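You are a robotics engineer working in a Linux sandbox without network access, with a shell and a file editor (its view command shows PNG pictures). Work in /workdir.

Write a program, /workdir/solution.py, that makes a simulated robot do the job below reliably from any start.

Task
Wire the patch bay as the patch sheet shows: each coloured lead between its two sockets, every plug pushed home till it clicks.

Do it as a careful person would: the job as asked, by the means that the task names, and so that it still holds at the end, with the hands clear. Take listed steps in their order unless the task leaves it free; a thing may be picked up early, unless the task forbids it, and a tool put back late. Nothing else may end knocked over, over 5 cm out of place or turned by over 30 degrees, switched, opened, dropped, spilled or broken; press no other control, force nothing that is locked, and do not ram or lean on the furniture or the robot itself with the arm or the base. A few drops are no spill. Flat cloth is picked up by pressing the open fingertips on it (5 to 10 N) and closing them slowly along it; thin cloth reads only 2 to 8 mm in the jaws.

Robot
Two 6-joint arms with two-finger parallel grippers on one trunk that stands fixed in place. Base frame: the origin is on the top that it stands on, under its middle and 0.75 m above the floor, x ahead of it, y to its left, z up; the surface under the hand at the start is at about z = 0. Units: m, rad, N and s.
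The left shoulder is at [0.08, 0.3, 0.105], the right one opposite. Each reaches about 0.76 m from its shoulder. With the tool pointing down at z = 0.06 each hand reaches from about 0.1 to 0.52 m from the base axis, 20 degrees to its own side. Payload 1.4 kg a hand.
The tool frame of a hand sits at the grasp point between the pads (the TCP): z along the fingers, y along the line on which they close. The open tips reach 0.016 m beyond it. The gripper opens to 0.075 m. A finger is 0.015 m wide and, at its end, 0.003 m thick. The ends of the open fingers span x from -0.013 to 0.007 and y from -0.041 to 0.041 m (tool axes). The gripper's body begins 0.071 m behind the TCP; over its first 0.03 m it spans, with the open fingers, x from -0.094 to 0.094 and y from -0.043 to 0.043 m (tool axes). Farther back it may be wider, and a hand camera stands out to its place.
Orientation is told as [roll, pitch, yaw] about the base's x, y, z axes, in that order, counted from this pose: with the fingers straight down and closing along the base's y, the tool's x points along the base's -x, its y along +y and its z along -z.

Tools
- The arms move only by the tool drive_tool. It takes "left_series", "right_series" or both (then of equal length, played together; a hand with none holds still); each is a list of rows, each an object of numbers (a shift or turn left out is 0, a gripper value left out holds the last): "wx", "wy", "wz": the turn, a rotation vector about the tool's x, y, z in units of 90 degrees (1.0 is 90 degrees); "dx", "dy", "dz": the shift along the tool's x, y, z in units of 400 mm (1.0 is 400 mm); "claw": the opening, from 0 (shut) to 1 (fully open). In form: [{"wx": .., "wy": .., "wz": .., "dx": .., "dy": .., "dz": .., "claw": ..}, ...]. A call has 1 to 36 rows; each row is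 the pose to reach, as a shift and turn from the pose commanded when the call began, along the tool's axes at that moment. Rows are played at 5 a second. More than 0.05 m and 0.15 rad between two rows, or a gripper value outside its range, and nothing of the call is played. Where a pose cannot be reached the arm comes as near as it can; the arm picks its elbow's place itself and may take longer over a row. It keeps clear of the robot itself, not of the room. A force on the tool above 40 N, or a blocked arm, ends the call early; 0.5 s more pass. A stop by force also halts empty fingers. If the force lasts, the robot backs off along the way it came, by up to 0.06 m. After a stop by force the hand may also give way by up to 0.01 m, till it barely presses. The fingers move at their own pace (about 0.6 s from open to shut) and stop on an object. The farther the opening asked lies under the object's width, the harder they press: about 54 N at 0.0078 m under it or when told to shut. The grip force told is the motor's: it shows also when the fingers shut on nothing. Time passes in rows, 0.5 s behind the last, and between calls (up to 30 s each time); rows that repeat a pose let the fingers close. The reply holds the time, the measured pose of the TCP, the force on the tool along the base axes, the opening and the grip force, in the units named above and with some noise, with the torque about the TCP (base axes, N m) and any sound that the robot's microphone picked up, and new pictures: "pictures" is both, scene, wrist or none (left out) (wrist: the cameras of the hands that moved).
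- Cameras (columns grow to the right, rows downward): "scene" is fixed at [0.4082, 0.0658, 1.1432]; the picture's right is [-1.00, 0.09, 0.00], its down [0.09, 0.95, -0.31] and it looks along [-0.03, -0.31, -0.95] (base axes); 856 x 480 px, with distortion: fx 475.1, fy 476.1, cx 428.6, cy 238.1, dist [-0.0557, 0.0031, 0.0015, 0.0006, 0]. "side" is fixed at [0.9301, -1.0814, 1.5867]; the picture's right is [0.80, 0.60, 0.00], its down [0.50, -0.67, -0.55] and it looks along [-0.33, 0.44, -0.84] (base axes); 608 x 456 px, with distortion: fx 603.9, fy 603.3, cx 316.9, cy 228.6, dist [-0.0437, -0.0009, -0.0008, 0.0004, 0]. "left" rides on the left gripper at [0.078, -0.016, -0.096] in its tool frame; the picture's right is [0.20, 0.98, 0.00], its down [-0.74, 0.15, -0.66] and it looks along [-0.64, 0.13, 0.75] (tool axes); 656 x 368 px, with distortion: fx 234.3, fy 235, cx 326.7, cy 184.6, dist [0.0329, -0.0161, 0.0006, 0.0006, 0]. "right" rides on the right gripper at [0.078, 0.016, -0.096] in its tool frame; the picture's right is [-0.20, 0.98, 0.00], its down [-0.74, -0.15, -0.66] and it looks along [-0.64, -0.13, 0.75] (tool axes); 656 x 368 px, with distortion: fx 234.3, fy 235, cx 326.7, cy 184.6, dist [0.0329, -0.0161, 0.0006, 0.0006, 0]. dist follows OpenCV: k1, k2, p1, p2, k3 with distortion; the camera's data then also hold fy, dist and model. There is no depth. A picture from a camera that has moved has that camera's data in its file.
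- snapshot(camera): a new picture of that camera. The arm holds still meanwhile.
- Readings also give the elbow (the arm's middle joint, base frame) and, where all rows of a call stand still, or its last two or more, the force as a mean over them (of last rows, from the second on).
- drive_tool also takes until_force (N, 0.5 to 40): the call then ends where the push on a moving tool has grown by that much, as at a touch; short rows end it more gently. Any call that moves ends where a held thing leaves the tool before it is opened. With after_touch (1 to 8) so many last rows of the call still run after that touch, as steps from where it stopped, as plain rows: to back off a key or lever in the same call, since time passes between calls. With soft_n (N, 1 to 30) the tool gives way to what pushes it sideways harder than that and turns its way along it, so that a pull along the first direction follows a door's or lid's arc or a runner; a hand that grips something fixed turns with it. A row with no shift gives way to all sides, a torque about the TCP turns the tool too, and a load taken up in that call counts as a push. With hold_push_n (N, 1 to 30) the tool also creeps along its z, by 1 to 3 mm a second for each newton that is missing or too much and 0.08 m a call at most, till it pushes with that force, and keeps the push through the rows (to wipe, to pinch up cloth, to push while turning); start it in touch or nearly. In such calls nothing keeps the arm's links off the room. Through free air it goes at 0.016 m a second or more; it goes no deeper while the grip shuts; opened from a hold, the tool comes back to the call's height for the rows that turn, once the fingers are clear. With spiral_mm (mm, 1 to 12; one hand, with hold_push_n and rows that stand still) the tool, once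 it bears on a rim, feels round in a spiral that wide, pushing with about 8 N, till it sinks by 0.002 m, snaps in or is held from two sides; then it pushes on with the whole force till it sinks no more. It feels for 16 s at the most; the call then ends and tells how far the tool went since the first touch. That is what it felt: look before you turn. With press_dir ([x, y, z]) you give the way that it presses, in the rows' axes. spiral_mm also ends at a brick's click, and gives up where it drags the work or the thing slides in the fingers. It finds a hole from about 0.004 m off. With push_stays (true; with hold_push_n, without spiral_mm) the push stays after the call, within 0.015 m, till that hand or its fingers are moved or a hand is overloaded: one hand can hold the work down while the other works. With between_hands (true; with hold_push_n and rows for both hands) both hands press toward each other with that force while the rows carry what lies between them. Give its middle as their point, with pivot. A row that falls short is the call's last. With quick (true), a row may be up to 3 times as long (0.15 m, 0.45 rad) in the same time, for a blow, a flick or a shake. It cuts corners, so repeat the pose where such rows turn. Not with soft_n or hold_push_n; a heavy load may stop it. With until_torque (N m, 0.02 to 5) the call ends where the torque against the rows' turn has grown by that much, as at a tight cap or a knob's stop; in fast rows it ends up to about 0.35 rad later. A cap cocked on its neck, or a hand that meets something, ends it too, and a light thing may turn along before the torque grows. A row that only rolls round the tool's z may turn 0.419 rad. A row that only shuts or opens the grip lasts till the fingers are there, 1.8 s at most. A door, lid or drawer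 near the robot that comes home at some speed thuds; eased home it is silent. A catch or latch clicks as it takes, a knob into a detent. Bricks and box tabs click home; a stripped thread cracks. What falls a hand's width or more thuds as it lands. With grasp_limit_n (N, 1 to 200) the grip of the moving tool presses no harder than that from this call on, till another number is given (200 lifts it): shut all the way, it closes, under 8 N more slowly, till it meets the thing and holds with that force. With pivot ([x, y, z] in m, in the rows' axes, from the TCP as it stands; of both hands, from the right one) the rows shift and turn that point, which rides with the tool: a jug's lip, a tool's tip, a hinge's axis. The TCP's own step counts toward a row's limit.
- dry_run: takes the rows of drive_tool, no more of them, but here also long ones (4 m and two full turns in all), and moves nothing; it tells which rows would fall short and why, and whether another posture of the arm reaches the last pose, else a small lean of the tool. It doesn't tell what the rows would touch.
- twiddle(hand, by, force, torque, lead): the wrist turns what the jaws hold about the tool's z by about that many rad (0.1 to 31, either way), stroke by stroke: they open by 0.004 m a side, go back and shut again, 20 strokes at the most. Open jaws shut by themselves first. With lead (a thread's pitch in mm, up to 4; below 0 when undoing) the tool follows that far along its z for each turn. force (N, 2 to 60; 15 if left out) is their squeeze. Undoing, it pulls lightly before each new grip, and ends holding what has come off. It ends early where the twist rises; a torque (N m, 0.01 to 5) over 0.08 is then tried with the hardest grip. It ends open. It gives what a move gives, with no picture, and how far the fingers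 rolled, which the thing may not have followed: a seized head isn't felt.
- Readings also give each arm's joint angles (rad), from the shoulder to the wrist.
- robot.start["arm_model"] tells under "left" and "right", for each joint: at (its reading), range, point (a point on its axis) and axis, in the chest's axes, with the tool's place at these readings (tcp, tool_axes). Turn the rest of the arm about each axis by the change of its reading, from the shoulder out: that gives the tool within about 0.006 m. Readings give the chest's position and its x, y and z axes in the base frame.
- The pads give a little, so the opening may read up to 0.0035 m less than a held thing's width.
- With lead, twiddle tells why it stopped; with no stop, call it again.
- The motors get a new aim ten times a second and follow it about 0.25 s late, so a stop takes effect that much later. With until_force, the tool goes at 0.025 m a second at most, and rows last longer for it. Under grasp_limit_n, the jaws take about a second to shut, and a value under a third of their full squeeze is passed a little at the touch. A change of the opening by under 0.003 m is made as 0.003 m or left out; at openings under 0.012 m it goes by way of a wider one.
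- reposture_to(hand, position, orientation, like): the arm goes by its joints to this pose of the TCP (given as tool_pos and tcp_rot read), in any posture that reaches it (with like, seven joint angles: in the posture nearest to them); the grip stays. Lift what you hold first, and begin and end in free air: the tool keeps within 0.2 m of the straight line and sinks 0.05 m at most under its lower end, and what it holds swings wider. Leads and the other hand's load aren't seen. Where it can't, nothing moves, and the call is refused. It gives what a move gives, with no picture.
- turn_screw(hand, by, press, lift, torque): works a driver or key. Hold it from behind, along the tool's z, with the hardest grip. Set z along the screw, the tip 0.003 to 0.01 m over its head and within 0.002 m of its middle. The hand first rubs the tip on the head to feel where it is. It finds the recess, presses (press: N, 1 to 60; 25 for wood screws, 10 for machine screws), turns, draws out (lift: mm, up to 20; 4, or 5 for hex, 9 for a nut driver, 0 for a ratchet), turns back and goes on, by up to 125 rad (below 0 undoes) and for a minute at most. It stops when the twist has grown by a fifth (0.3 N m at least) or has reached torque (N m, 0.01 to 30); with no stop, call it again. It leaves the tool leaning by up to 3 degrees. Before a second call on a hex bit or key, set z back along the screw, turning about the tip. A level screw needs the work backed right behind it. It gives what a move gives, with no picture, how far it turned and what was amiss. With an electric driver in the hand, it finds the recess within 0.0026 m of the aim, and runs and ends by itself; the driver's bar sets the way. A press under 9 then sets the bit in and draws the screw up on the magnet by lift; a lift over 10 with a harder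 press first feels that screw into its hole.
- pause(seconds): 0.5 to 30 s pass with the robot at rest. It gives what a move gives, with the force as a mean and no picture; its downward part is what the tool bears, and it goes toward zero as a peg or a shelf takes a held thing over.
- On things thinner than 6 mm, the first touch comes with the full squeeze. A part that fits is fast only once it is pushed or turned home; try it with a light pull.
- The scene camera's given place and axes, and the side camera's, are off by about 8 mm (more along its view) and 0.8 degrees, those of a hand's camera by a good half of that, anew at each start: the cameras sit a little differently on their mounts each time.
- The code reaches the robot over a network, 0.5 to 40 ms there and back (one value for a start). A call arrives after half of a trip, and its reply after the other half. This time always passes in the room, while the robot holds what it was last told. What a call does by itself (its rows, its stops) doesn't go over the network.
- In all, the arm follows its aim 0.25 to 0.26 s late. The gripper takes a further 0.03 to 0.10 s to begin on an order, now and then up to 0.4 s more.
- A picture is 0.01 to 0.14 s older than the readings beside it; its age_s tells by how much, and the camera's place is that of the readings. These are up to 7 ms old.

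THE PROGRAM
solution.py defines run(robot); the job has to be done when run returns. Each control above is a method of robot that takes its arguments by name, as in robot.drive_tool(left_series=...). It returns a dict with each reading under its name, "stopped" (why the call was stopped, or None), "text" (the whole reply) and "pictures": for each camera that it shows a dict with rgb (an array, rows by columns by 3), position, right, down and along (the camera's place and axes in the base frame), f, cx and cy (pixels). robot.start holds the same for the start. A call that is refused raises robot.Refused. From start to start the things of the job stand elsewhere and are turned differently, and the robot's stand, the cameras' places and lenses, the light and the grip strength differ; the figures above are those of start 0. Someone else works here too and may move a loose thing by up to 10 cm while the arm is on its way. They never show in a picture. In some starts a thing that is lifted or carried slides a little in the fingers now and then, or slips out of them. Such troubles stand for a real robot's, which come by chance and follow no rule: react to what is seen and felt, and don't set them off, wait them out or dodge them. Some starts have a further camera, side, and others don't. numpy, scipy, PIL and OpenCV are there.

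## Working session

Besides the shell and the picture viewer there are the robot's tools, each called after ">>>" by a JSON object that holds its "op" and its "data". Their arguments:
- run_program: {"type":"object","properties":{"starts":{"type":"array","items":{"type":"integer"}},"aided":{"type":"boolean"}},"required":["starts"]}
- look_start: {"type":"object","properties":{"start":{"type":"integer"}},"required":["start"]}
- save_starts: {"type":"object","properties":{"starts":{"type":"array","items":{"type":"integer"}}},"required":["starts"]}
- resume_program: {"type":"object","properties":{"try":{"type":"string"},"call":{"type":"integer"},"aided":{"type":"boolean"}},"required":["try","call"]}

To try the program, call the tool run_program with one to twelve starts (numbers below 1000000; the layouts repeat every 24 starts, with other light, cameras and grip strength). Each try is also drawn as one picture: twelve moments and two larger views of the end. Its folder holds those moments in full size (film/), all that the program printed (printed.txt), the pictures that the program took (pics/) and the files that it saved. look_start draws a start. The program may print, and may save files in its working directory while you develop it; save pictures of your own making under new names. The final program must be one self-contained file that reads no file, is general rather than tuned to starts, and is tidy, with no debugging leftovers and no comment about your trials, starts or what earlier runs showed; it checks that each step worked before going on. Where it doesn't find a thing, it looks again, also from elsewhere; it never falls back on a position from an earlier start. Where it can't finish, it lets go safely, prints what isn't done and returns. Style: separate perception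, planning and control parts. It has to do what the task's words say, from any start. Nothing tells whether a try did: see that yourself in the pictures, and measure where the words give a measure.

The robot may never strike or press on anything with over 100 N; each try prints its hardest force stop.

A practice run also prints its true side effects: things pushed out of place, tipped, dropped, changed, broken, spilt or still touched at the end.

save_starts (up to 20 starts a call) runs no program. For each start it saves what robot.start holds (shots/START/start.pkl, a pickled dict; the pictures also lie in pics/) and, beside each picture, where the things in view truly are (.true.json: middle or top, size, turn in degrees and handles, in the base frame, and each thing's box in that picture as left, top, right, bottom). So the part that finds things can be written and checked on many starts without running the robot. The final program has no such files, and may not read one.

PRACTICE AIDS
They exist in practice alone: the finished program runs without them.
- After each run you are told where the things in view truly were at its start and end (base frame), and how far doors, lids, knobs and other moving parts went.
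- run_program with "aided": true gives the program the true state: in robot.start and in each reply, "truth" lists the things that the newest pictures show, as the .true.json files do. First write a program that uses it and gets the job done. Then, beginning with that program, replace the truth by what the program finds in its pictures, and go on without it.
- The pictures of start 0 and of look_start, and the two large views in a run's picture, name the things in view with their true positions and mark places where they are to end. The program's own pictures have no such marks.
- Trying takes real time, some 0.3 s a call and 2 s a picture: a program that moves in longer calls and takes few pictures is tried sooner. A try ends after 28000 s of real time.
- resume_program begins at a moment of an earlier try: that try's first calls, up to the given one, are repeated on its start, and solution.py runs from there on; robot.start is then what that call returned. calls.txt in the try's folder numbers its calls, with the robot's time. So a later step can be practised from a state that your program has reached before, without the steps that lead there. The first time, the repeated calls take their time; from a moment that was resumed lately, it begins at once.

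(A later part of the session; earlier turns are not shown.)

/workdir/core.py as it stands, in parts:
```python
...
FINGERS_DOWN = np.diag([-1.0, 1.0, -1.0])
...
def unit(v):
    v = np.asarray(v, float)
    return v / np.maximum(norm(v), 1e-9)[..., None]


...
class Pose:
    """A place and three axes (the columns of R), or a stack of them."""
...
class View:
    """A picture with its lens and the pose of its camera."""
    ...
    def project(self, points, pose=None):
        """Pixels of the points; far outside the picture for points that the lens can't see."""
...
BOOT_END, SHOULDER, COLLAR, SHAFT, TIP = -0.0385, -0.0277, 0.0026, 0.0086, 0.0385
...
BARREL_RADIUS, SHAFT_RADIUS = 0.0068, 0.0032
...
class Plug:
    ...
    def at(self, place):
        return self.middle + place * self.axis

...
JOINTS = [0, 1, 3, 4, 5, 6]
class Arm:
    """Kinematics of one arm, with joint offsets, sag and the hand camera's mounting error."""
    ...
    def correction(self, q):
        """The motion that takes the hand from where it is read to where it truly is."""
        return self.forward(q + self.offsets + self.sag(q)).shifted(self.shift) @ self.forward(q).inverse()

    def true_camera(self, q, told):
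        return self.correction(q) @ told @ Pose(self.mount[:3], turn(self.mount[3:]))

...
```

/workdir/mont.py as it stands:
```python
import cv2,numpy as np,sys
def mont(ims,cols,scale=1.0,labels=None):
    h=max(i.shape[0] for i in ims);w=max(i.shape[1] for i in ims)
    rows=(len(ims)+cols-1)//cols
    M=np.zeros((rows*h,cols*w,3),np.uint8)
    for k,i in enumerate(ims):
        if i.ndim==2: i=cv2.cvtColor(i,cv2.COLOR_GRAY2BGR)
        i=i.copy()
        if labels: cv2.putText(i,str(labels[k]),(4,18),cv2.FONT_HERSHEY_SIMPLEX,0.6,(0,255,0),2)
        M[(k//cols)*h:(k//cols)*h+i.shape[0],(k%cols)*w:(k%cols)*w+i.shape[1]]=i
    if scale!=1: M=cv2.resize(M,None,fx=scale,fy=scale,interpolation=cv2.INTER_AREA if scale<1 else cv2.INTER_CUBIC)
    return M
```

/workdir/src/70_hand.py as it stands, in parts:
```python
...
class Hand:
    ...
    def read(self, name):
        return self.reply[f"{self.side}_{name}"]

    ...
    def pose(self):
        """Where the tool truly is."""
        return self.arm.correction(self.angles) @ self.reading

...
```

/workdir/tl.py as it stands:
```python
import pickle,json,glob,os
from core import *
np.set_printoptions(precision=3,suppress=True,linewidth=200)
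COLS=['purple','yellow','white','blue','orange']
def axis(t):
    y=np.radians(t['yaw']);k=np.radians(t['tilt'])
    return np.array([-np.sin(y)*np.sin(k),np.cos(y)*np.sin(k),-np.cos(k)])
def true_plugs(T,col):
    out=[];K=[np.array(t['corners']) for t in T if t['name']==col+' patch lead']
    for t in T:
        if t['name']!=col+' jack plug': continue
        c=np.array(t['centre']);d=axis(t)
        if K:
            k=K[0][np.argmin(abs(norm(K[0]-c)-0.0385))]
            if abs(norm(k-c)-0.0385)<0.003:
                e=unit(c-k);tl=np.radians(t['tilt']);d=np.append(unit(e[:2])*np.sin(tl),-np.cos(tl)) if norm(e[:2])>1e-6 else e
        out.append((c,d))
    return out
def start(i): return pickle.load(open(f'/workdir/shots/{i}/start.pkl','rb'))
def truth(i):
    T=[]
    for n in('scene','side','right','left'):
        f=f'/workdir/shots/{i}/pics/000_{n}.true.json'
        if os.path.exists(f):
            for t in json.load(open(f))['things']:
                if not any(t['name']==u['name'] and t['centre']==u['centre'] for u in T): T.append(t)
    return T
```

>>> {"op": "run_program", "data": {"starts": [0,2,4,5,8,10], "aided": true}}

```text
start 0: the program ran to its end; ended at 179 s after 118 calls; force stops 0; side effects: none; picture: runs/025_start0/film.png
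truly, at the start (base frame, m): purple patch lead middle [0.471, -0.582, 0.0]; purple jack plug middle [0.386, -0.638, 0.007], turned 109.0 degrees; purple jack plug middle [0.37, -0.593, 0.007], turned 109.0 degrees; yellow patch lead middle [0.346, -0.536, 0.004]; yellow jack plug middle [0.245, -0.524, 0.007], turned 69.0 degrees; yellow jack plug middle [0.262, -0.479, 0.007], turned 70.0 degrees; white patch lead middle [0.282, -0.039, 0.004]; white jack plug middle [0.205, -0.106, 0.007], turned 118.0 degrees; white jack plug middle [0.183, -0.064, 0.007], turned 118.0 degrees; blue patch lead middle [0.397, 0.014, 0.004]; blue jack plug middle [0.295, 0.008, 0.007], turned 80.0 degrees; blue jack plug middle [0.304, 0.055, 0.007], turned 79.0 degrees; orange patch lead middle [0.285, 0.09, 0.004]; orange jack plug middle [0.183, 0.075, 0.007], turned 83.0 degrees; orange jack plug middle [0.189, 0.122, 0.007], turned 83.0 degrees; patch sheet middle [0.11, -0.58, 0.107], turned 89.0 degrees
truly, at the end (base frame, m): purple patch lead middle [0.471, -0.582, 0.0]; purple jack plug middle [0.386, -0.638, 0.007], turned 109.0 degrees; purple jack plug middle [0.37, -0.593, 0.007], turned 109.0 degrees; yellow patch lead middle [0.346, -0.536, 0.004]; yellow jack plug middle [0.245, -0.524, 0.007], turned 69.0 degrees; yellow jack plug middle [0.262, -0.479, 0.007], turned 70.0 degrees; white patch lead middle [0.3, -0.203, 0.162]; white jack plug middle [0.309, -0.226, 0.054], turned 98.0 degrees; white jack plug middle [0.271, -0.181, 0.074], turned 111.0 degrees; blue patch lead middle [0.298, -0.375, 0.157]; blue jack plug middle [0.309, -0.398, 0.054], turned 81.0 degrees; blue jack plug middle [0.272, -0.354, 0.066], turned 56.0 degrees; orange patch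 lead middle [0.285, 0.09, 0.004]; orange jack plug middle [0.183, 0.075, 0.007], turned 83.0 degrees; orange jack plug middle [0.189, 0.122, 0.007], turned 83.0 degrees; burnt valve middle [0.2, 0.48, 0.044], turned 90.0 degrees
white home [10] t=105 ; blue home [6, 10] t=178
cpu 7

start 2: the program ran to its end; ended at 88 s after 61 calls; force stops 0; side effects: none; picture: runs/025_start2/film.png
truly, at the start (base frame, m): purple patch lead middle [0.359, -0.622, 0.004]; purple jack plug middle [0.257, -0.633, 0.007], turned 83.0 degrees; purple jack plug middle [0.264, -0.585, 0.007], turned 83.0 degrees; yellow patch lead middle [0.321, -0.505, 0.004]; yellow jack plug middle [0.222, -0.528, 0.007], turned 90.0 degrees; yellow jack plug middle [0.223, -0.48, 0.007], turned 90.0 degrees; white patch lead middle [0.474, -0.066, 0.0]; white jack plug middle [0.373, -0.08, 0.007], turned 85.0 degrees; white jack plug middle [0.378, -0.032, 0.007], turned 85.0 degrees; blue patch lead middle [0.467, 0.006, 0.0]; blue jack plug middle [0.368, 0.028, 0.007], turned 64.0 degrees; blue jack plug middle [0.389, 0.071, 0.007], turned 64.0 degrees; orange patch lead middle [0.356, 0.11, 0.004]; orange jack plug middle [0.252, 0.116, 0.007], turned 67.0 degrees; orange jack plug middle [0.271, 0.161, 0.007], turned 67.0 degrees; burnt valve middle [0.2, 0.48, 0.044], turned 90.0 degrees
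truly, at the end (base frame, m): purple patch lead middle [0.359, -0.622, 0.004]; purple jack plug middle [0.257, -0.633, 0.007], turned 83.0 degrees; purple jack plug middle [0.264, -0.585, 0.007], turned 83.0 degrees; yellow patch lead middle [0.321, -0.505, 0.004]; yellow jack plug middle [0.222, -0.528, 0.007], turned 90.0 degrees; yellow jack plug middle [0.223, -0.48, 0.007], turned 90.0 degrees; white patch lead middle [0.406, -0.139, 0.02]; white jack plug middle [0.369, -0.236, 0.007], turned 133.0 degrees; white jack plug middle [0.305, -0.176, 0.053], turned 121.0 degrees; blue patch lead middle [0.467, 0.006, 0.0]; blue jack plug middle [0.368, 0.028, 0.007], turned 64.0 degrees; blue jack plug middle [0.389, 0.071, 0.007], turned 64.0 degrees; orange patch lead middle [0.356, 0.11, 0.004]; orange jack plug middle [0.252, 0.116, 0.007], turned 67.0 degrees; orange jack plug middle [0.271, 0.161, 0.007], turned 67.0 degrees; burnt valve middle [0.2, 0.48, 0.044], turned 90.0 degrees
TROUBLE 61 the white plug could not be taken out of its socket
cpu 5

start 4: the program ran to its end; ended at 99 s after 66 calls; force stops 0; side effects: pb white lead is still touched; picture: runs/025_start4/film.png
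truly, at the start (base frame, m): purple patch lead middle [0.463, -0.58, 0.002]; purple jack plug middle [0.369, -0.619, 0.007], turned 99.0 degrees; purple jack plug middle [0.361, -0.571, 0.007], turned 99.0 degrees; yellow patch lead middle [0.42, -0.49, 0.004]; yellow jack plug middle [0.323, -0.523, 0.007], turned 95.0 degrees; yellow jack plug middle [0.319, -0.475, 0.007], turned 95.0 degrees; white patch lead middle [0.246, -0.036, 0.009]; white jack plug middle [0.175, -0.109, 0.007], turned 122.0 degrees; white jack plug middle [0.15, -0.068, 0.007], turned 122.0 degrees; blue patch lead middle [0.386, -0.038, 0.004]; blue jack plug middle [0.288, -0.011, 0.007], turned 61.0 degrees; blue jack plug middle [0.311, 0.031, 0.007], turned 61.0 degrees; orange patch lead middle [0.423, 0.121, 0.004]; orange jack plug middle [0.327, 0.087, 0.007], turned 96.0 degrees; orange jack plug middle [0.322, 0.134, 0.007], turned 96.0 degrees; patch sheet middle [0.096, -0.593, 0.107], turned 95.0 degrees
truly, at the end (base frame, m): purple patch lead middle [0.463, -0.58, 0.002]; purple jack plug middle [0.369, -0.619, 0.007], turned 99.0 degrees; purple jack plug middle [0.361, -0.571, 0.007], turned 99.0 degrees; yellow patch lead middle [0.42, -0.49, 0.004]; yellow jack plug middle [0.323, -0.523, 0.007], turned 95.0 degrees; yellow jack plug middle [0.319, -0.475, 0.007], turned 95.0 degrees; white patch lead middle [0.304, -0.201, 0.171]; white jack plug middle [0.309, -0.226, 0.067], turned 105.0 degrees; white jack plug middle [0.318, -0.178, 0.082], turned 97.0 degrees; blue patch lead middle [0.386, -0.038, 0.004]; blue jack plug middle [0.288, -0.011, 0.007], turned 61.0 degrees; blue jack plug middle [0.311, 0.031, 0.007], turned 61.0 degrees; orange patch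 lead middle [0.423, 0.121, 0.004]; orange jack plug middle [0.327, 0.087, 0.007], turned 96.0 degrees; orange jack plug middle [0.322, 0.134, 0.007], turned 96.0 degrees; burnt valve middle [0.2, 0.48, 0.044], turned 90.0 degrees
66 draw_out stopped in row 5 (right hand): the held thing left the tool; the commanded pose is now the ; TROUBLE 66 the white plug slipped from the fingers
cpu 5

start 5: the program ran to its end; ended at 213 s after 141 calls; force stops 0; side effects: none; picture: runs/025_start5/film.png
truly, at the start (base frame, m): purple patch lead middle [0.329, -0.576, 0.004]; purple jack plug middle [0.242, -0.63, 0.007], turned 108.0 degrees; purple jack plug middle [0.227, -0.585, 0.007], turned 108.0 degrees; yellow patch lead middle [0.282, -0.45, 0.005]; yellow jack plug middle [0.191, -0.489, 0.007], turned 105.0 degrees; yellow jack plug middle [0.179, -0.443, 0.007], turned 105.0 degrees; white patch lead middle [0.268, -0.108, 0.004]; white jack plug middle [0.166, -0.084, 0.007], turned 57.0 degrees; white jack plug middle [0.193, -0.044, 0.007], turned 57.0 degrees; blue patch lead middle [0.346, 0.04, 0.004]; blue jack plug middle [0.245, 0.027, 0.007], turned 84.0 degrees; blue jack plug middle [0.25, 0.075, 0.007], turned 84.0 degrees; orange patch lead middle [0.45, 0.084, 0.003]; orange jack plug middle [0.35, 0.098, 0.007], turned 69.0 degrees; orange jack plug middle [0.367, 0.143, 0.007], turned 69.0 degrees; burnt valve middle [0.2, 0.48, 0.044], turned 90.0 degrees
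truly, at the end (base frame, m): purple patch lead middle [0.329, -0.576, 0.004]; purple jack plug middle [0.242, -0.63, 0.007], turned 108.0 degrees; purple jack plug middle [0.227, -0.585, 0.007], turned 108.0 degrees; yellow patch lead middle [0.285, -0.452, 0.004]; white patch lead middle [0.279, -0.197, 0.136]; white jack plug middle [0.289, -0.149, 0.049], turned 79.0 degrees; white jack plug middle [0.271, -0.183, 0.054], turned 67.0 degrees; blue patch lead middle [0.299, -0.376, 0.157]; blue jack plug middle [0.309, -0.398, 0.054], turned 81.0 degrees; blue jack plug middle [0.272, -0.354, 0.066], turned 50.0 degrees; orange patch lead middle [0.45, 0.084, 0.003]; orange jack plug middle [0.35, 0.098, 0.007], turned 69.0 degrees; orange jack plug middle [0.367, 0.143, 0.007], turned 69.0 degrees; burnt valve middle [0.2, 0.48, 0.044], turned 90.0 degrees; valve holder middle [0.2, 0.48, 0.012], turned 90.0 degrees; valve cage middle [0.248, 0.68, 0.088], turned 90.0 degrees
white home [5] t=138 ; blue home [5, 6] t=212
cpu 8

start 8: the program ran to its end; ended at 84 s after 40 calls; force stops 0; side effects: pb white lead b is still touched; pb white lead is still touched; picture: runs/025_start8/film.png
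truly, at the start (base frame, m): purple patch lead middle [0.423, -0.526, 0.004]; purple jack plug middle [0.334, -0.576, 0.007], turned 106.0 degrees; purple jack plug middle [0.321, -0.53, 0.007], turned 106.0 degrees; yellow patch lead middle [0.382, -0.435, 0.004]; yellow jack plug middle [0.286, -0.469, 0.007], turned 96.0 degrees; yellow jack plug middle [0.281, -0.421, 0.007], turned 96.0 degrees; white patch lead middle [0.275, -0.068, 0.004]; white jack plug middle [0.175, -0.087, 0.007], turned 88.0 degrees; white jack plug middle [0.177, -0.04, 0.007], turned 88.0 degrees; blue patch lead middle [0.367, 0.101, 0.004]; blue jack plug middle [0.281, 0.046, 0.007], turned 108.0 degrees; blue jack plug middle [0.266, 0.092, 0.007], turned 108.0 degrees; orange patch lead middle [0.381, 0.198, 0.004]; orange jack plug middle [0.287, 0.159, 0.007], turned 99.0 degrees; orange jack plug middle [0.279, 0.207, 0.007], turned 99.0 degrees; patch sheet middle [0.102, -0.546, 0.107], turned 89.0 degrees
truly, at the end (base frame, m): purple patch lead middle [0.423, -0.526, 0.004]; purple jack plug middle [0.334, -0.576, 0.007], turned 106.0 degrees; purple jack plug middle [0.321, -0.53, 0.007], turned 106.0 degrees; yellow patch lead middle [0.382, -0.435, 0.004]; yellow jack plug middle [0.286, -0.469, 0.007], turned 96.0 degrees; yellow jack plug middle [0.281, -0.421, 0.007], turned 96.0 degrees; white patch lead middle [0.33, -0.227, 0.385]; white jack plug middle [0.323, -0.223, 0.246], turned 107.0 degrees; white jack plug middle [0.307, -0.172, 0.371], turned 90.0 degrees; blue patch lead middle [0.367, 0.101, 0.004]; blue jack plug middle [0.281, 0.046, 0.007], turned 108.0 degrees; blue jack plug middle [0.266, 0.092, 0.007], turned 108.0 degrees; orange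 patch lead middle [0.381, 0.198, 0.004]; orange jack plug middle [0.287, 0.159, 0.007], turned 99.0 degrees; orange jack plug middle [0.279, 0.207, 0.007], turned 99.0 degrees; burnt valve middle [0.2, 0.53, 0.044], turned 90.0 degrees
TROUBLE 40 the white lead would not stand on the bay
cpu 5

start 10: the program ran to its end; ended at 264 s after 161 calls; force stops 0; side effects: none; picture: runs/025_start10/film.png
truly, at the start (base frame, m): purple patch lead middle [0.383, -0.62, 0.004]; purple jack plug middle [0.281, -0.622, 0.007], turned 77.0 degrees; purple jack plug middle [0.291, -0.575, 0.007], turned 78.0 degrees; yellow patch lead middle [0.384, -0.521, 0.004]; yellow jack plug middle [0.283, -0.522, 0.007], turned 77.0 degrees; yellow jack plug middle [0.293, -0.476, 0.007], turned 77.0 degrees; white patch lead middle [0.287, -0.116, 0.004]; white jack plug middle [0.186, -0.129, 0.007], turned 85.0 degrees; white jack plug middle [0.191, -0.082, 0.007], turned 84.0 degrees; blue patch lead middle [0.328, 0.054, 0.004]; blue jack plug middle [0.232, 0.022, 0.007], turned 95.0 degrees; blue jack plug middle [0.228, 0.07, 0.007], turned 95.0 degrees; orange patch lead middle [0.383, 0.215, 0.004]; orange jack plug middle [0.311, 0.144, 0.007], turned 121.0 degrees; orange jack plug middle [0.286, 0.185, 0.007], turned 121.0 degrees; burnt valve middle [0.2, 0.48, 0.044], turned 90.0 degrees
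truly, at the end (base frame, m): purple patch lead middle [0.383, -0.62, 0.004]; purple jack plug middle [0.281, -0.622, 0.007], turned 77.0 degrees; purple jack plug middle [0.291, -0.575, 0.007], turned 78.0 degrees; yellow patch lead middle [0.384, -0.521, 0.004]; yellow jack plug middle [0.283, -0.522, 0.007], turned 77.0 degrees; yellow jack plug middle [0.293, -0.476, 0.007], turned 77.0 degrees; white patch lead middle [0.299, -0.212, 0.149]; white jack plug middle [0.309, -0.226, 0.054], turned 95.0 degrees; white jack plug middle [0.27, -0.183, 0.074], turned 128.0 degrees; blue patch lead middle [0.298, -0.376, 0.157]; blue jack plug middle [0.309, -0.398, 0.054], turned 79.0 degrees; orange patch lead middle [0.383, 0.215, 0.004]; orange jack plug middle [0.311, 0.144, 0.007], turned 121.0 degrees; orange jack plug middle [0.286, 0.185, 0.007], turned 121.0 degrees; burnt valve middle [0.2, 0.48, 0.044], turned 90.0 degrees; thumb nut middle [0.248, 0.604, 0.134], turned 90.0 degrees
obot's body; short by 0.005 m and 0.07 rad) ; 36 rise row 1 (row 1: the arm would meet the robot's body; short by 0.001 m and 0.07 rad) ; 38 find_lead row 10 (row 10: joint 4, 6 at its end (1 is at the shoulder); short by 0.005 m and 0.14 ra ; 40 pinch row 12 (row 12: joint 4, 6 at its end (1 is at the shoulder); short by 0.005 m and 0.122 r ; 41 pinch row 7 (row 7: joint 6 at its end (1 is at the shoulder); short by 0.004 m and 0.122 rad) ; 44 find_lead row 13 (row 13: joint 4, 6 at its end (1 is at the shoulder); short by 0.005 m and 0.105 r ; 46 pinch row 11 (row 11: joint 4, 6 at its end (1 is at the shoulder); short by 0.005 m and 0.105 r ; 57 lift row 7 (row 7: joint 4 at its end (1 is at the shoulder); short by 0.006 m and 0.0 rad) ; white home [10] t=188 ; 132 take_upright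 row 2 (row 2: the arm would meet the robot's body; short by 0.015 m and 0.052 rad) ; blue home [6, 10] t=263
cpu 9
```

```bash
cd /workdir; cat > tr.py <<'E'
import sys,re
t=open('/workdir/runs/'+sys.argv[1]+'/trace.txt').read().split('\n');a,b=int(sys.argv[2]),int(sys.argv[3]);keep=sys.argv[4] if len(sys.argv)>4 else '.'
n=0
for l in t:
    m=re.match(r'(\d+) ',l)
    if m: n=int(m[1])
    if a<=n<=b and not l.startswith('##') and re.search(keep,l):
        l=re.sub(r'right hand out of reach.*?can: row \d+ ','',l);l=re.sub(r' +',' ',l).replace('[ ','[').replace('(1 is at the shoulder)','');l=re.sub(r' t=\d+','',l)
        print(l[:210])
E
python3 tr.py 025_start0 9 72
```

```text
9 survey.read_sheet p=[306 13 151] 45/20/-0 e=[2 -2 0] w=75.0 
10 snapshot {'camera': 'scene'}
 < read_sheet ([183.4 -579.8 0.0], {'yellow': (0, 7), 'orange': (3, 9), 'purple': (4, 11), 'blu)
bay [289.1 -290.7 45.0] sheet corner [189 -410 -0] {'yellow': (0, 7), 'orange': (3, 9), 'purple': (4, 11), 'blue': (2, 6), 'white': (5, 10)}
11 p=[306 13 151] 45/20/-0 e=[2 -2 1] w=75.0 
CHECKPOINT 0 call 11
12 snapshot {'camera': 'scene'}
 lying_plugs white [186 -138 7]/90 0.77 err [-18.6 -31.5 -0.2] tip [-56.4 -11.3 -0.2] 68deg; [103 -283 7]/90 0.76 err [-102.0 -177.1 -0.2] tip [-105.3 -168.5 -0.2] 14deg; T:[205 -106 7]/90 [183 -64 7]/90
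13 take.find_lead p=[204 -150 107] 15/0/-0 e=[1 -2 2] w=75.0 
14 take.find_lead p=[204 -150 107] 15/0/-0 e=[1 -2 2] w=75.0 
 lying_plugs white [182 -62 7]/90 1.10 err [-1.2 2.4 -0.2] tip [-1.6 3.2 -0.2] 1deg; [204 -106 7]/90 1.05 err [-0.6 0.4 -0.2] tip [0.1 -0.8 -0.2] 2deg; T:[205 -106 7]/90 [183 -64 7]/90
15 take.find_lead p=[219 -73 106] 15/0/-0 e=[-3 -1 1] w=75.0 
16 take.find_lead p=[220 -74 106] 15/0/-0 e=[-2 -1 1] w=75.0 
 lying_plugs white [182 -64 7]/90 1.06 err [-0.6 0.4 -0.2] tip [-0.6 0.4 -0.2] 0deg; [204 -108 7]/90 0.96 err [-0.7 -1.6 -0.2] tip [-0.3 -2.3 -0.2] 1deg; T:[205 -106 7]/90 [183 -64 7]/90
 < find_lead (P([182.4 -63.6 6.8] [-0.88 -0.47 0. ] 1.06), P([204.3 -107.6 6.8] [-0.87 -0.49 0. ] 0.96))
17 take.pinch p=[216 -100 66] 29/-22/0 e=[-2 0 -1] w=28.3 
18 take.pinch p=[215 -102 30] 29/-30/-0 e=[-2 -2 1] w=28.3 
 lying_plugs white [203 -108 7]/90 1.04 err [-1.5 -1.9 -0.2] tip [-1.4 -2.2 -0.2] 0deg; T:[205 -106 7]/90 [183 -64 7]/90
19 take.pinch p=[219 -99 8] 29/-34/0 e=[1 -0 3] w=28.3 
20 take.pinch p=[219 -99 8] 29/-34/0 e=[0 -0 3] w=12.5 
 < pinch P([10.6 -0.0 22.3] [0.83 0. 0.56] 0.00)
21 take.lift p=[208 -126 87] 21/55/-0 e=[-1 -0 1] w=12.5 
 held th=57 [13.1 -0.3 20.2] 1.09 tip [204.1 -128.1 29.5] lean 1.5 err [-0.1 -1.5 1.0] tip [0.4 -1.6 1.0] 1deg n 0 fix [0.0 0.0 0.0] T:[205 -126 67]/2 [199 -44 38]/14
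22 take.lift p=[210 -125 387] 19/59/4 e=[-1 0 -4] w=12.5 
 < lift P([13.1 -0.3 20.2] [0.83 -0. 0.55] 1.09)
 < take P([13.1 -0.3 20.2] [0.83 -0. 0.55] 1.09)
23 bring.land p=[315 -231 388] 5/56/-1 e=[-1 -3 -4] w=12.5 
24 bring.land p=[314 -230 151] 5/56/-0 e=[-2 -1 -1] w=12.5 
25 bring.land p=[310 -226 114] 6/56/-0 e=[-1 -1 0] w=12.5 
 held th=56 [13.0 -0.5 20.0] 1.14 tip [307.2 -227.3 58.0] lean 0.7 err [-0.6 -0.9 -0.5] tip [-0.1 -1.2 -0.5] 1deg n 6 fix [0.1 0.3 0.8] T:[308 -226 97]/1 [311 -172 82]/17
 standing_plugs white [307 -174 83]/17 1.26 err [-3.5 -1.8 0.8] tip [-7.8 -10.7 0.8] 15deg; T:[308 -226 97]/1 [311 -172 82]/17
 < find_standing P([307.5 -173.8 82.8] [0.18 -0.22 -0.96] 1.26)
 < land (P([13.0 -0.5 20.0] [0.83 0. 0.55] 1.14), P([307.5 -173.8 82.8] [0.18 -0.22 -0.96] 1.26))
26 seat.align p=[310 -227 110] 5/56/-0 e=[-1 -1 0] w=12.5 
 held th=56 [13.2 -0.3 19.8] 1.12 tip [307.2 -227.6 54.1] lean 1.2 err [-1.0 -0.8 -0.4] tip [-1.5 -1.7 -0.4] 1deg n 6 fix [-0.0 0.7 1.0] T:[308 -226 93]/1 [310 -172 82]/17
27 seat.align p=[311 -225 105] 5/56/-0 e=[-1 -1 0] w=12.5 
 held th=55 [13.3 -0.5 19.5] 1.10 tip [309.0 -226.4 49.1] lean 1.0 err [-1.5 -1.0 -0.4] tip [-1.6 -1.5 -0.4] 1deg n 7 fix [0.3 0.3 1.0] T:[310 -225 88]/1 [311 -171 82]/18
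 < align (P([13.3 -0.5 19.5] [0.82 0. 0.57] 1.10), 0.0041)
28 bring.seat p=[310 -225 97] 5/56/-0 e=[4 1 9] w=12.5 
29 bring.seat p=[311 -225 91] 5/56/-0 e=[7 2 11] w=12.5 
30 bring.seat p=[310 -226 86] 6/56/-0 e=[15 5 24] w=12.5 
31 bring.seat p=[310 -225 80] 6/56/-1 e=[24 10 33] w=12.5 
32 bring.seat p=[311 -225 83] 5/56/-0 e=[1 -0 3] w=12.5 
33 bring.seat p=[310 -225 80] 5/56/-0 e=[0 -0 1] w=24.5 
 < seat 0.0215
34 bring.back_off p=[284 -228 86] 6/55/-1 e=[-0 -1 -4] w=24.5 
35 bring.take_upright p=[277 -172 108] 19/55/-17 e=[1 0 0] w=31.5 
 standing_plugs white [301 -170 82]/24 1.22 err [-6.3 -0.0 0.7] tip [-10.8 -11.7 1.0] 19deg; T:[309 -225 66]/1 [307 -170 81]/23
 < find_standing P([300.7 -170.0 81.7] [0.27 -0.3 -0.91] 1.22)
36 bring.take_upright p=[298 -167 99] 19/55/-17 e=[-0 -1 3] w=31.5 
37 bring.take_upright p=[298 -168 98] 19/55/-18 e=[1 -2 2] w=12.0 
 held th=44 [7.8 -2.2 26.9] 1.00 tip [314.0 -182.2 44.6] lean 19.6 err [-3.2 -2.0 -1.1] tip [-7.2 -11.7 -1.2] 16deg n 0 fix [0.0 0.0 0.0] T:[309 -225 66]/1 [308 -171 82]/20
 < take_upright P([7.8 -2.2 26.9] [0.69 -0.09 0.72] 1.00)
38 finish.draw_out p=[297 -170 109] 20/55/-18 e=[-2 -2 -3] w=12.0 
39 bring.finish p=[268 -177 116] -15/44/-0 e=[-2 0 -2] w=12.0 
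40 seat.align p=[269 -177 111] -15/44/-0 e=[-2 0 1] w=12.0 
 held th=44 [7.0 -2.2 27.7] 1.01 tip [269.3 -182.8 53.8] lean 5.5 err [-1.4 -0.3 1.1] tip [1.8 -5.1 1.0] 9deg n 11 fix [-0.2 0.7 -0.2] T:[309 -225 66]/0 [272 -179 91]/7
41 seat.align p=[269 -182 106] -20/44/8 e=[-1 0 1] w=12.0 
 held th=45 [6.9 -2.2 28.0] 0.99 tip [271.6 -182.9 48.4] lean 0.4 err [-1.1 0.1 -0.1] tip [0.6 -0.4 -0.2] 3deg n 11 fix [-0.1 1.0 -0.4] T:[309 -226 66]/0 [273 -183 87]/3
42 seat.align p=[268 -182 107] -20/44/8 e=[-0 0 1] w=12.0 
 held th=45 [6.8 -2.2 28.3] 0.99 tip [271.5 -182.8 48.7] lean 0.7 err [-1.0 -1.0 0.2] tip [0.5 -1.3 0.2] 2deg n 11 fix [-0.0 0.9 -0.4] T:[309 -226 66]/0 [273 -182 87]/3
 < align (P([6.8 -2.2 28.3] [0.71 -0.09 0.7 ] 0.99), 0.0037)
43 finish.seat p=[268 -182 97] -20/44/8 e=[3 3 4] w=11.8 
44 finish.seat p=[268 -182 94] -20/44/8 e=[5 3 9] w=11.8 
45 finish.seat p=[269 -183 93] -20/44/8 e=[12 5 17] w=11.8 
46 finish.seat p=[268 -183 92] -20/44/8 e=[17 9 24] w=11.8 
47 finish.seat p=[268 -183 90] -20/44/7 e=[23 12 27] w=11.8 
48 finish.seat p=[269 -183 93] -21/45/8 e=[1 0 3] w=11.8 
49 finish.seat p=[269 -183 93] -20/45/8 e=[1 1 3] w=24.7 
 < seat 0.0131
50 finish.press p=[270 -184 108] -7/15/0 e=[-1 -1 -1] w=24.7 
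51 finish.press p=[270 -183 109] -7/15/0 e=[-1 -1 -1] w=24.7 
52 finish.press p=[271 -183 110] -7/15/0 e=[-0 -0 -1] w=4.2 
53 finish.press p=[272 -182 107] -7/15/-0 e=[8 5 11] w=4.2 
54 finish.press p=[271 -183 105] -7/15/-0 e=[19 10 22] w=4.2 
55 finish.press p=[271 -183 103] -7/15/0 e=[26 13 29] w=4.2 
56 finish.press p=[269 -183 100] -7/15/0 e=[32 16 33] w=4.2 
57 finish.press p=[272 -181 107] -7/17/1 e=[2 3 7] w=4.2 
58 finish.press p=[272 -181 106] -7/16/1 e=[2 2 6] w=25.1 
 < press False
59 finish.leave p=[252 -177 225] -7/20/3 e=[0 1 -2] w=25.1 
60 bring.come_from_above p=[340 -227 209] -0/12/0 e=[2 -0 2] w=28.1 
61 bring.come_from_above p=[340 -225 109] -0/5/0 e=[1 1 2] w=28.1 
62 bring.press p=[310 -226 101] 0/5/0 e=[1 0 0] w=25.1 
63 bring.press p=[309 -225 101] 0/5/0 e=[2 1 0] w=25.1 
64 bring.press p=[309 -225 101] 0/5/0 e=[1 0 0] w=7.6 
65 bring.press p=[309 -225 100] -0/5/0 e=[1 1 11] w=7.6 
66 bring.press p=[309 -226 98] -0/5/-0 e=[4 2 22] w=7.6 
67 bring.press p=[309 -226 87] -0/4/-0 e=[7 3 20] w=7.8 heard: snap
68 bring.press p=[310 -226 88] -0/4/-0 e=[0 0 1] w=7.8 
69 bring.press p=[311 -225 88] -0/5/-0 e=[1 1 1] w=24.7 
 < press True
70 bring.leave p=[339 -226 227] -0/18/-0 e=[-1 -0 -3] w=24.7 
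71 p=[339 -226 227] -0/18/-0 e=[-1 0 -3] w=24.7 
CHECKPOINT 1 call 71
72 snapshot {'camera': 'scene'}
 lying_plugs blue [300 6 7]/90 0.95 err [5.2 -2.4 -0.2] tip [5.3 -1.5 -0.2] 1deg; [309 52 7]/90 0.91 err [4.7 -3.5 -0.2] tip [4.9 -2.6 -0.2] 1deg; T:[295 8 7]/90 [304 55 7]/90
```

```bash
cd /workdir; cat > zp.py <<'E'
import sys,pickle
from tl import *
from mont import mont
def load(d):
    L={}
    with open(f'/workdir/runs/{d}/log.pkl','rb') as f:
        while True:
            try: r=pickle.load(f)
            except EOFError: break
            L[r['call']]=r
    return L
def pic(r,cam='right'):
    p=dict(r['pictures'][cam]);p['rgb']=cv2.imdecode(p['rgb'],1);return p
def armof(L,k,arm0=None):
    arm=arm0 or Arm(L[0],'right');arm.offsets,arm.mount,arm.shift=L[k]['cal'];return arm
def wview(L,k,arm=None):
    arm=armof(L,k,arm);r=L[k];v=View(pic(r));v.told=v.pose;v.angles=np.array(r['right_joint angles'])[JOINTS]
    v.pose=arm.true_camera(v.angles,v.told);v.tool=v.reckoned=arm.correction(v.angles)@Pose(r['right_tool_pos'],Rotation.from_euler('xyz',r['right_tcp_rot']).as_matrix()@FINGERS_DOWN);return v
def draw(v,P,im,s=1):
    for p in P:
        eye=v.pose.p-p.middle;n=unit(np.cross(p.axis,eye))
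        for a,b,r in ((SHOULDER,SHAFT,BARREL_RADIUS),(SHAFT,TIP,SHAFT_RADIUS)):
            q=v.project(np.array([p.at(a)+r*n,p.at(b)+r*n,p.at(b)-r*n,p.at(a)-r*n]));cv2.polylines(im,[np.round(((q+0.5)*s-0.5)*16).astype(np.int32)],True,(0,255,0),1,cv2.LINE_AA,4)
E
cat > pv.py <<'E'
# pv.py run:call,call,... [run:call,...]  -> v/a.png, wrist pictures turned upright and brightened
from zp import *
ims=[];lab=[];crop='full' not in sys.argv
for a in sys.argv[1:]:
    if ':' not in a: continue
    d,ks=a.split(':');L=load(d)
    for k in map(int,ks.split(',')):
        r=L[k];cam='right' if 'right' in r['pictures'] else list(r['pictures'])[0]
        im=pic(r,cam)['rgb'][...,::-1]
        if cam=='right':
            im=im[::-1,::-1]
            if crop: im=im[40:,150:550]
        ims.append((255*(im/255.)**0.6).astype(np.uint8));lab.append(f'{d[9:]}:{k}')
cv2.imwrite('v/a.png',mont(ims,min(len(ims),4 if crop else 2),1,lab))
E
python3 pv.py 025_start0:25,35,37,42,50,51,62,63
```

```text
(no output)
```

View /workdir/v/a.png

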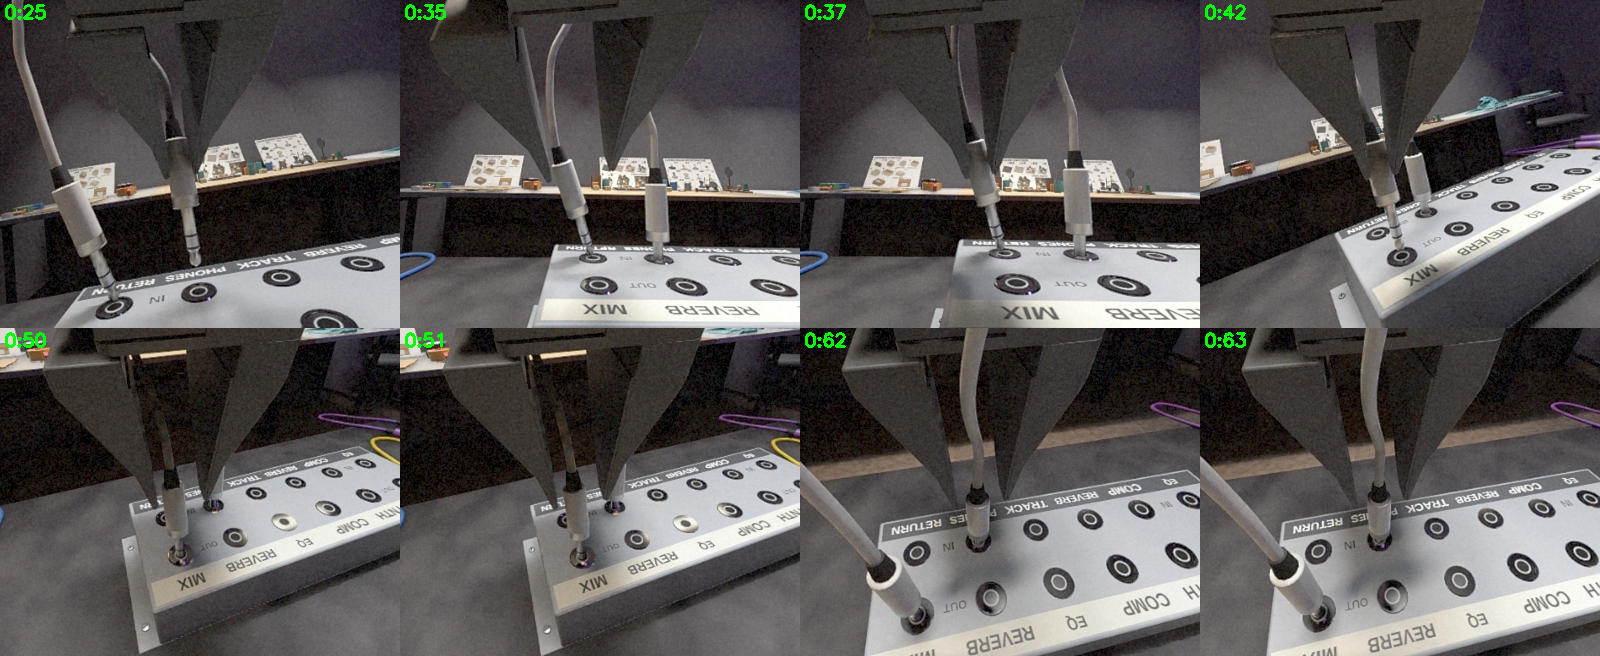

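```bash
cd /workdir; for s in 0 2 4 5 8 10; do echo "== $s"; python3 tr.py 025_start$s 12 200 'standing_plugs|< find_standing|< land|bring.land.*p=.* 1[45][0-9]\]|< seat|< press|< take_upright' | grep -v '< land' | sed 's/ err.*deg;//' | cut -c1-130; done
```

```text
== 0
24 bring.land p=[314 -230 151] 5/56/-0 e=[-2 -1 -1] w=12.5 
 standing_plugs white [307 -174 83]/17 1.26 T:[308 -226 97]/1 [311 -172 82]/17
 < find_standing P([307.5 -173.8 82.8] [0.18 -0.22 -0.96] 1.26)
 < seat 0.0215
 standing_plugs white [301 -170 82]/24 1.22 T:[309 -225 66]/1 [307 -170 81]/23
 < find_standing P([300.7 -170.0 81.7] [0.27 -0.3 -0.91] 1.22)
 < take_upright P([7.8 -2.2 26.9] [0.69 -0.09 0.72] 1.00)
 < seat 0.0131
 < press False
 < press True
82 bring.land p=[305 -398 148] -15/59/-0 e=[-1 -0 -2] w=12.5 
 standing_plugs blue [321 -347 81]/13 1.24 T:[307 -398 96]/1 [321 -348 83]/13
 < find_standing P([320.7 -347.0 81.5] [-0.05 -0.21 -0.98] 1.24)
 < seat 0.0219
 standing_plugs blue [320 -346 82]/17 1.28 T:[309 -398 66]/1 [322 -345 82]/17
 < find_standing P([320.3 -345.6 82.2] [-0.06 -0.29 -0.95] 1.28)
 < take_upright P([10.4 -0.3 23.5] [0.81 -0.01 0.58] 1.04)
 < seat 0.0188
 < press True
== 2
27 bring.land p=[314 -226 149] 5/55/-0 e=[-1 -0 -1] w=12.6 
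 standing_plugs white [314 -171 83]/15 1.11 T:[309 -225 95]/2 [320 -171 83]/15
 < find_standing P([314.0 -171.3 83.5] [0.18 -0.19 -0.96] 1.11)
 < seat 0.0131
 standing_plugs white [318 -211 83]/25 0.80 T:[279 -138 88]/12 [210 -100 66]/13
 < find_standing None
 < take_upright None
 < take_upright None
 < take_upright None
== 4
22 bring.land p=[314 -228 150] 5/57/-1 e=[-1 0 -0] w=12.6 
 standing_plugs white [304 -179 76]/9 1.25 T:[306 -225 98]/1 [308 -178 75]/8
 < find_standing P([303.6 -178.9 75.9] [0.11 -0.11 -0.99] 1.25)
 < seat 0.0218
 standing_plugs white [299 -181 75]/12 1.13 T:[309 -226 66]/0 [309 -181 74]/2
 < find_standing P([298.9 -180.6 75.4] [0.21 -0.03 -0.98] 1.13)
 < take_upright None
 < take_upright P([5.0 0.1 22.0] [0.74 -0. 0.67] 0.86)
46 bring.land p=[310 -229 146] 5/47/-0 e=[-2 -0 -0] w=12.6 
 standing_plugs white [300 -186 85]/8 1.26 T:[308 -225 96]/1 [306 -185 83]/11
 < find_standing P([300.0 -186.0 84.6] [0.05 -0.13 -0.99] 1.26)
 < seat 0.0197
 standing_plugs white [307 -180 82]/17 1.27 T:[309 -225 66]/1 [309 -181 82]/19
 < find_standing P([306.8 -180.3 81.9] [-0.06 -0.28 -0.96] 1.27)
 standing_plugs white [304 -180 83]/17 1.26 T:[309 -225 66]/1 [309 -181 82]/19
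 < find_standing P([303.7 -180.1 83.0] [-0.03 -0.28 -0.96] 1.26)
 < take_upright None
 < take_upright P([19.7 -0.8 36.9] [0.73 -0.01 0.68] 0.87)
== 5
27 bring.land p=[317 -229 148] 5/55/-0 e=[-0 -1 -1] w=12.4 
 standing_plugs white [317 -181 82]/18 1.26 T:[310 -226 96]/3 [321 -180 82]/18
 < find_standing P([316.5 -181.2 82.5] [0.15 -0.27 -0.95] 1.26)
 < seat 0.0211
 standing_plugs white [294 -175 78]/39 1.06 T:[308 -225 66]/1 [308 -176 76]/37
 < find_standing None
 < take_upright None
 < take_upright P([6.8 0.7 19.3] [0.81 0.02 0.59] 0.82)
46 bring.land p=[312 -230 144] 5/53/-0 e=[-1 0 -2] w=12.1 
 standing_plugs white [308 -176 83]/19 1.21 T:[313 -227 97]/4 [316 -174 82]/17
 < find_standing P([308.0 -176.1 83.5] [0.27 -0.19 -0.95] 1.21)
 < seat 0.0173
 standing_plugs white [299 -171 79]/32 1.12 T:[308 -225 67]/1 [307 -172 79]/31
 < find_standing P([311.0 -172.5 75.8] [0.13 -0.3 -0.95] 1.05)
 < take_upright P([4.6 -0.6 20.5] [0.66 0.03 0.75] 0.96)
 < seat 0.0193
 < press True
 < press False
104 bring.land p=[306 -398 149] -15/56/-0 e=[1 1 -1] w=12.4 
 standing_plugs blue [324 -351 81]/14 1.20 T:[307 -399 97]/1 [328 -353 83]/14
 < find_standing P([324.1 -351.4 81.4] [0. -0.25 -0.97] 1.20)
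 < seat 0.0214
 standing_plugs blue [327 -349 81]/20 1.15 T:[309 -397 66]/0 [327 -349 81]/21
 < find_standing P([326.6 -348.9 81.2] [-0.05 -0.34 -0.94] 1.15)
 < take_upright P([5.7 -0.8 19.5] [0.79 -0.02 0.61] 0.88)
 < seat 0.0208
 < press True
== 8
22 bring.land p=[315 -178 149] 6/57/-0 e=[0 -1 -1] w=12.7 
 standing_plugs white [359 -174 81]/26 0.71 T:[322 -228 82]/15 [308 -175 96]/1
 < find_standing None
26 bring.land p=[316 -180 149] 5/57/-1 e=[-0 -1 -1] w=12.7 
 standing_plugs white [331 -175 84]/30 0.62 T:[323 -230 82]/17 [309 -176 96]/1
 < find_standing None
30 bring.land p=[316 -179 149] 5/56/-0 e=[-0 -1 -0] w=12.7 
 standing_plugs white [313 -175 78]/17 0.68 T:[324 -231 82]/17 [310 -176 97]/1
 < find_standing None
34 bring.land p=[317 -179 149] 5/55/-0 e=[-0 -1 -1] w=12.7 
 standing_plugs white [299 -174 80]/17 0.66 T:[326 -229 82]/20 [310 -175 96]/2
 < find_standing None
38 bring.land p=[317 -179 148] 5/54/-0 e=[-1 -0 -0] w=12.7 
 standing_plugs white [316 -94 77]/16 0.72 T:[328 -231 82]/20 [310 -176 96]/4
 < find_standing None
== 10
59 bring.land p=[309 -231 148] 4/57/0 e=[-6 -3 -2] w=12.8 
 standing_plugs white [306 -179 76]/9 1.23 T:[303 -227 95]/1 [310 -177 76]/10
 < find_standing P([306.5 -178.9 75.6] [0.07 -0.14 -0.99] 1.23)
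 < seat 0.0188
 standing_plugs white [304 -183 75]/7 1.25 T:[309 -226 67]/1 [309 -181 74]/2
 < find_standing P([304.0 -182.8 74.7] [0.11 -0.04 -0.99] 1.25)
 < take_upright P([5.6 -0.1 22.4] [0.78 0.01 0.63] 1.00)
 < seat 0.0121
 < press False
 < press True
122 bring.land p=[298 -402 145] -17/58/1 e=[-9 -4 -4] w=12.4 
 standing_plugs blue [317 -352 81]/15 1.22 T:[302 -402 96]/1 [317 -352 83]/14
 < find_standing P([316.7 -351.5 80.7] [0.01 -0.25 -0.97] 1.22)
 < seat 0.0190
 standing_plugs blue [320 -349 78]/20 1.17 T:[308 -398 69]/2 [320 -349 82]/20
 < find_standing P([320.3 -348.9 77.7] [-0.1 -0.33 -0.94] 1.17)
 < take_upright P([7.7 -0.9 17.0] [0.79 -0.01 0.62] 0.92)
 < seat 0.0199
 < press True
```

```bash
cd /workdir; ls; ls src; wc -l src/*; cat build.py
```

```text
bay0.py
build.py
cal.pkl
cal1.py
cal2.py
cal3.pkl
cal3.py
cal4.py
cal5.py
cal6.py
core.py
dev.py
e1.py
e10.py
e11.py
e12.py
e13.py
e14.py
e15.py
e16.py
e16lib.py
e17.py
e18.py
e19.py
e2.py
e20.py
e21.py
e3.py
e4.py
e5.py
e6.py
e7.py
e8.py
e9.py
geo0.py
kin0.py
lib0.py
m1.py
m2.py
mont.py
pics
pv.py
runs
sh.sh
sh2.py
shots
solution.py
src
start0
t1.py
t10.py
t11.py
t12.py
t13.py
t14.py
t15.py
t16.py
t17.py
t2.py
t3.py
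t4.py
t5.py
t6.py
t7.py
t8.py
t9.py
tl.py
tr.py
v
vr.py
vw.py
vz.py
zp.py
10_geometry.py
20_bay.py
30_plugs.py
35_sheet.py
50_arm.py
55_room.py
60_table.py
70_hand.py
75_scout.py
80_picker.py
85_fitter.py
90_job.py
  157 src/10_geometry.py
  103 src/20_bay.py
  233 src/30_plugs.py
   69 src/35_sheet.py
  140 src/50_arm.py
   78 src/55_room.py
  118 src/60_table.py
  124 src/70_hand.py
  123 src/75_scout.py
  115 src/80_picker.py
  173 src/85_fitter.py
   76 src/90_job.py
 1509 total
import glob,sys
src=''.join(open(f).read() for f in sorted(glob.glob('/workdir/src/[0-9]*.py')))
open('/workdir/core.py','w').write(src.rstrip()+'\n')
if len(sys.argv)>1:
    open('/workdir/solution.py','w').write((src+''.join(open('/workdir/'+f).read()+'\n' for f in sys.argv[1:] if f!='final')).rstrip()+'\n')
import ast,builtins
t=ast.parse(open('/workdir/solution.py').read());defs=set(dir(builtins))
for n in ast.walk(t):
    if isinstance(n,ast.Name) and not isinstance(n.ctx,ast.Load): defs.add(n.id)
    elif isinstance(n,(ast.FunctionDef,ast.ClassDef)): defs.add(n.name)
    elif isinstance(n,ast.arg): defs.add(n.arg)
    elif isinstance(n,ast.alias): defs.add((n.asname or n.name).split('.')[0])
    elif isinstance(n,ast.ExceptHandler) and n.name: defs.add(n.name)
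print('undefined:',sorted({n.id for n in ast.walk(t) if isinstance(n,ast.Name) and n.id not in defs}))
```

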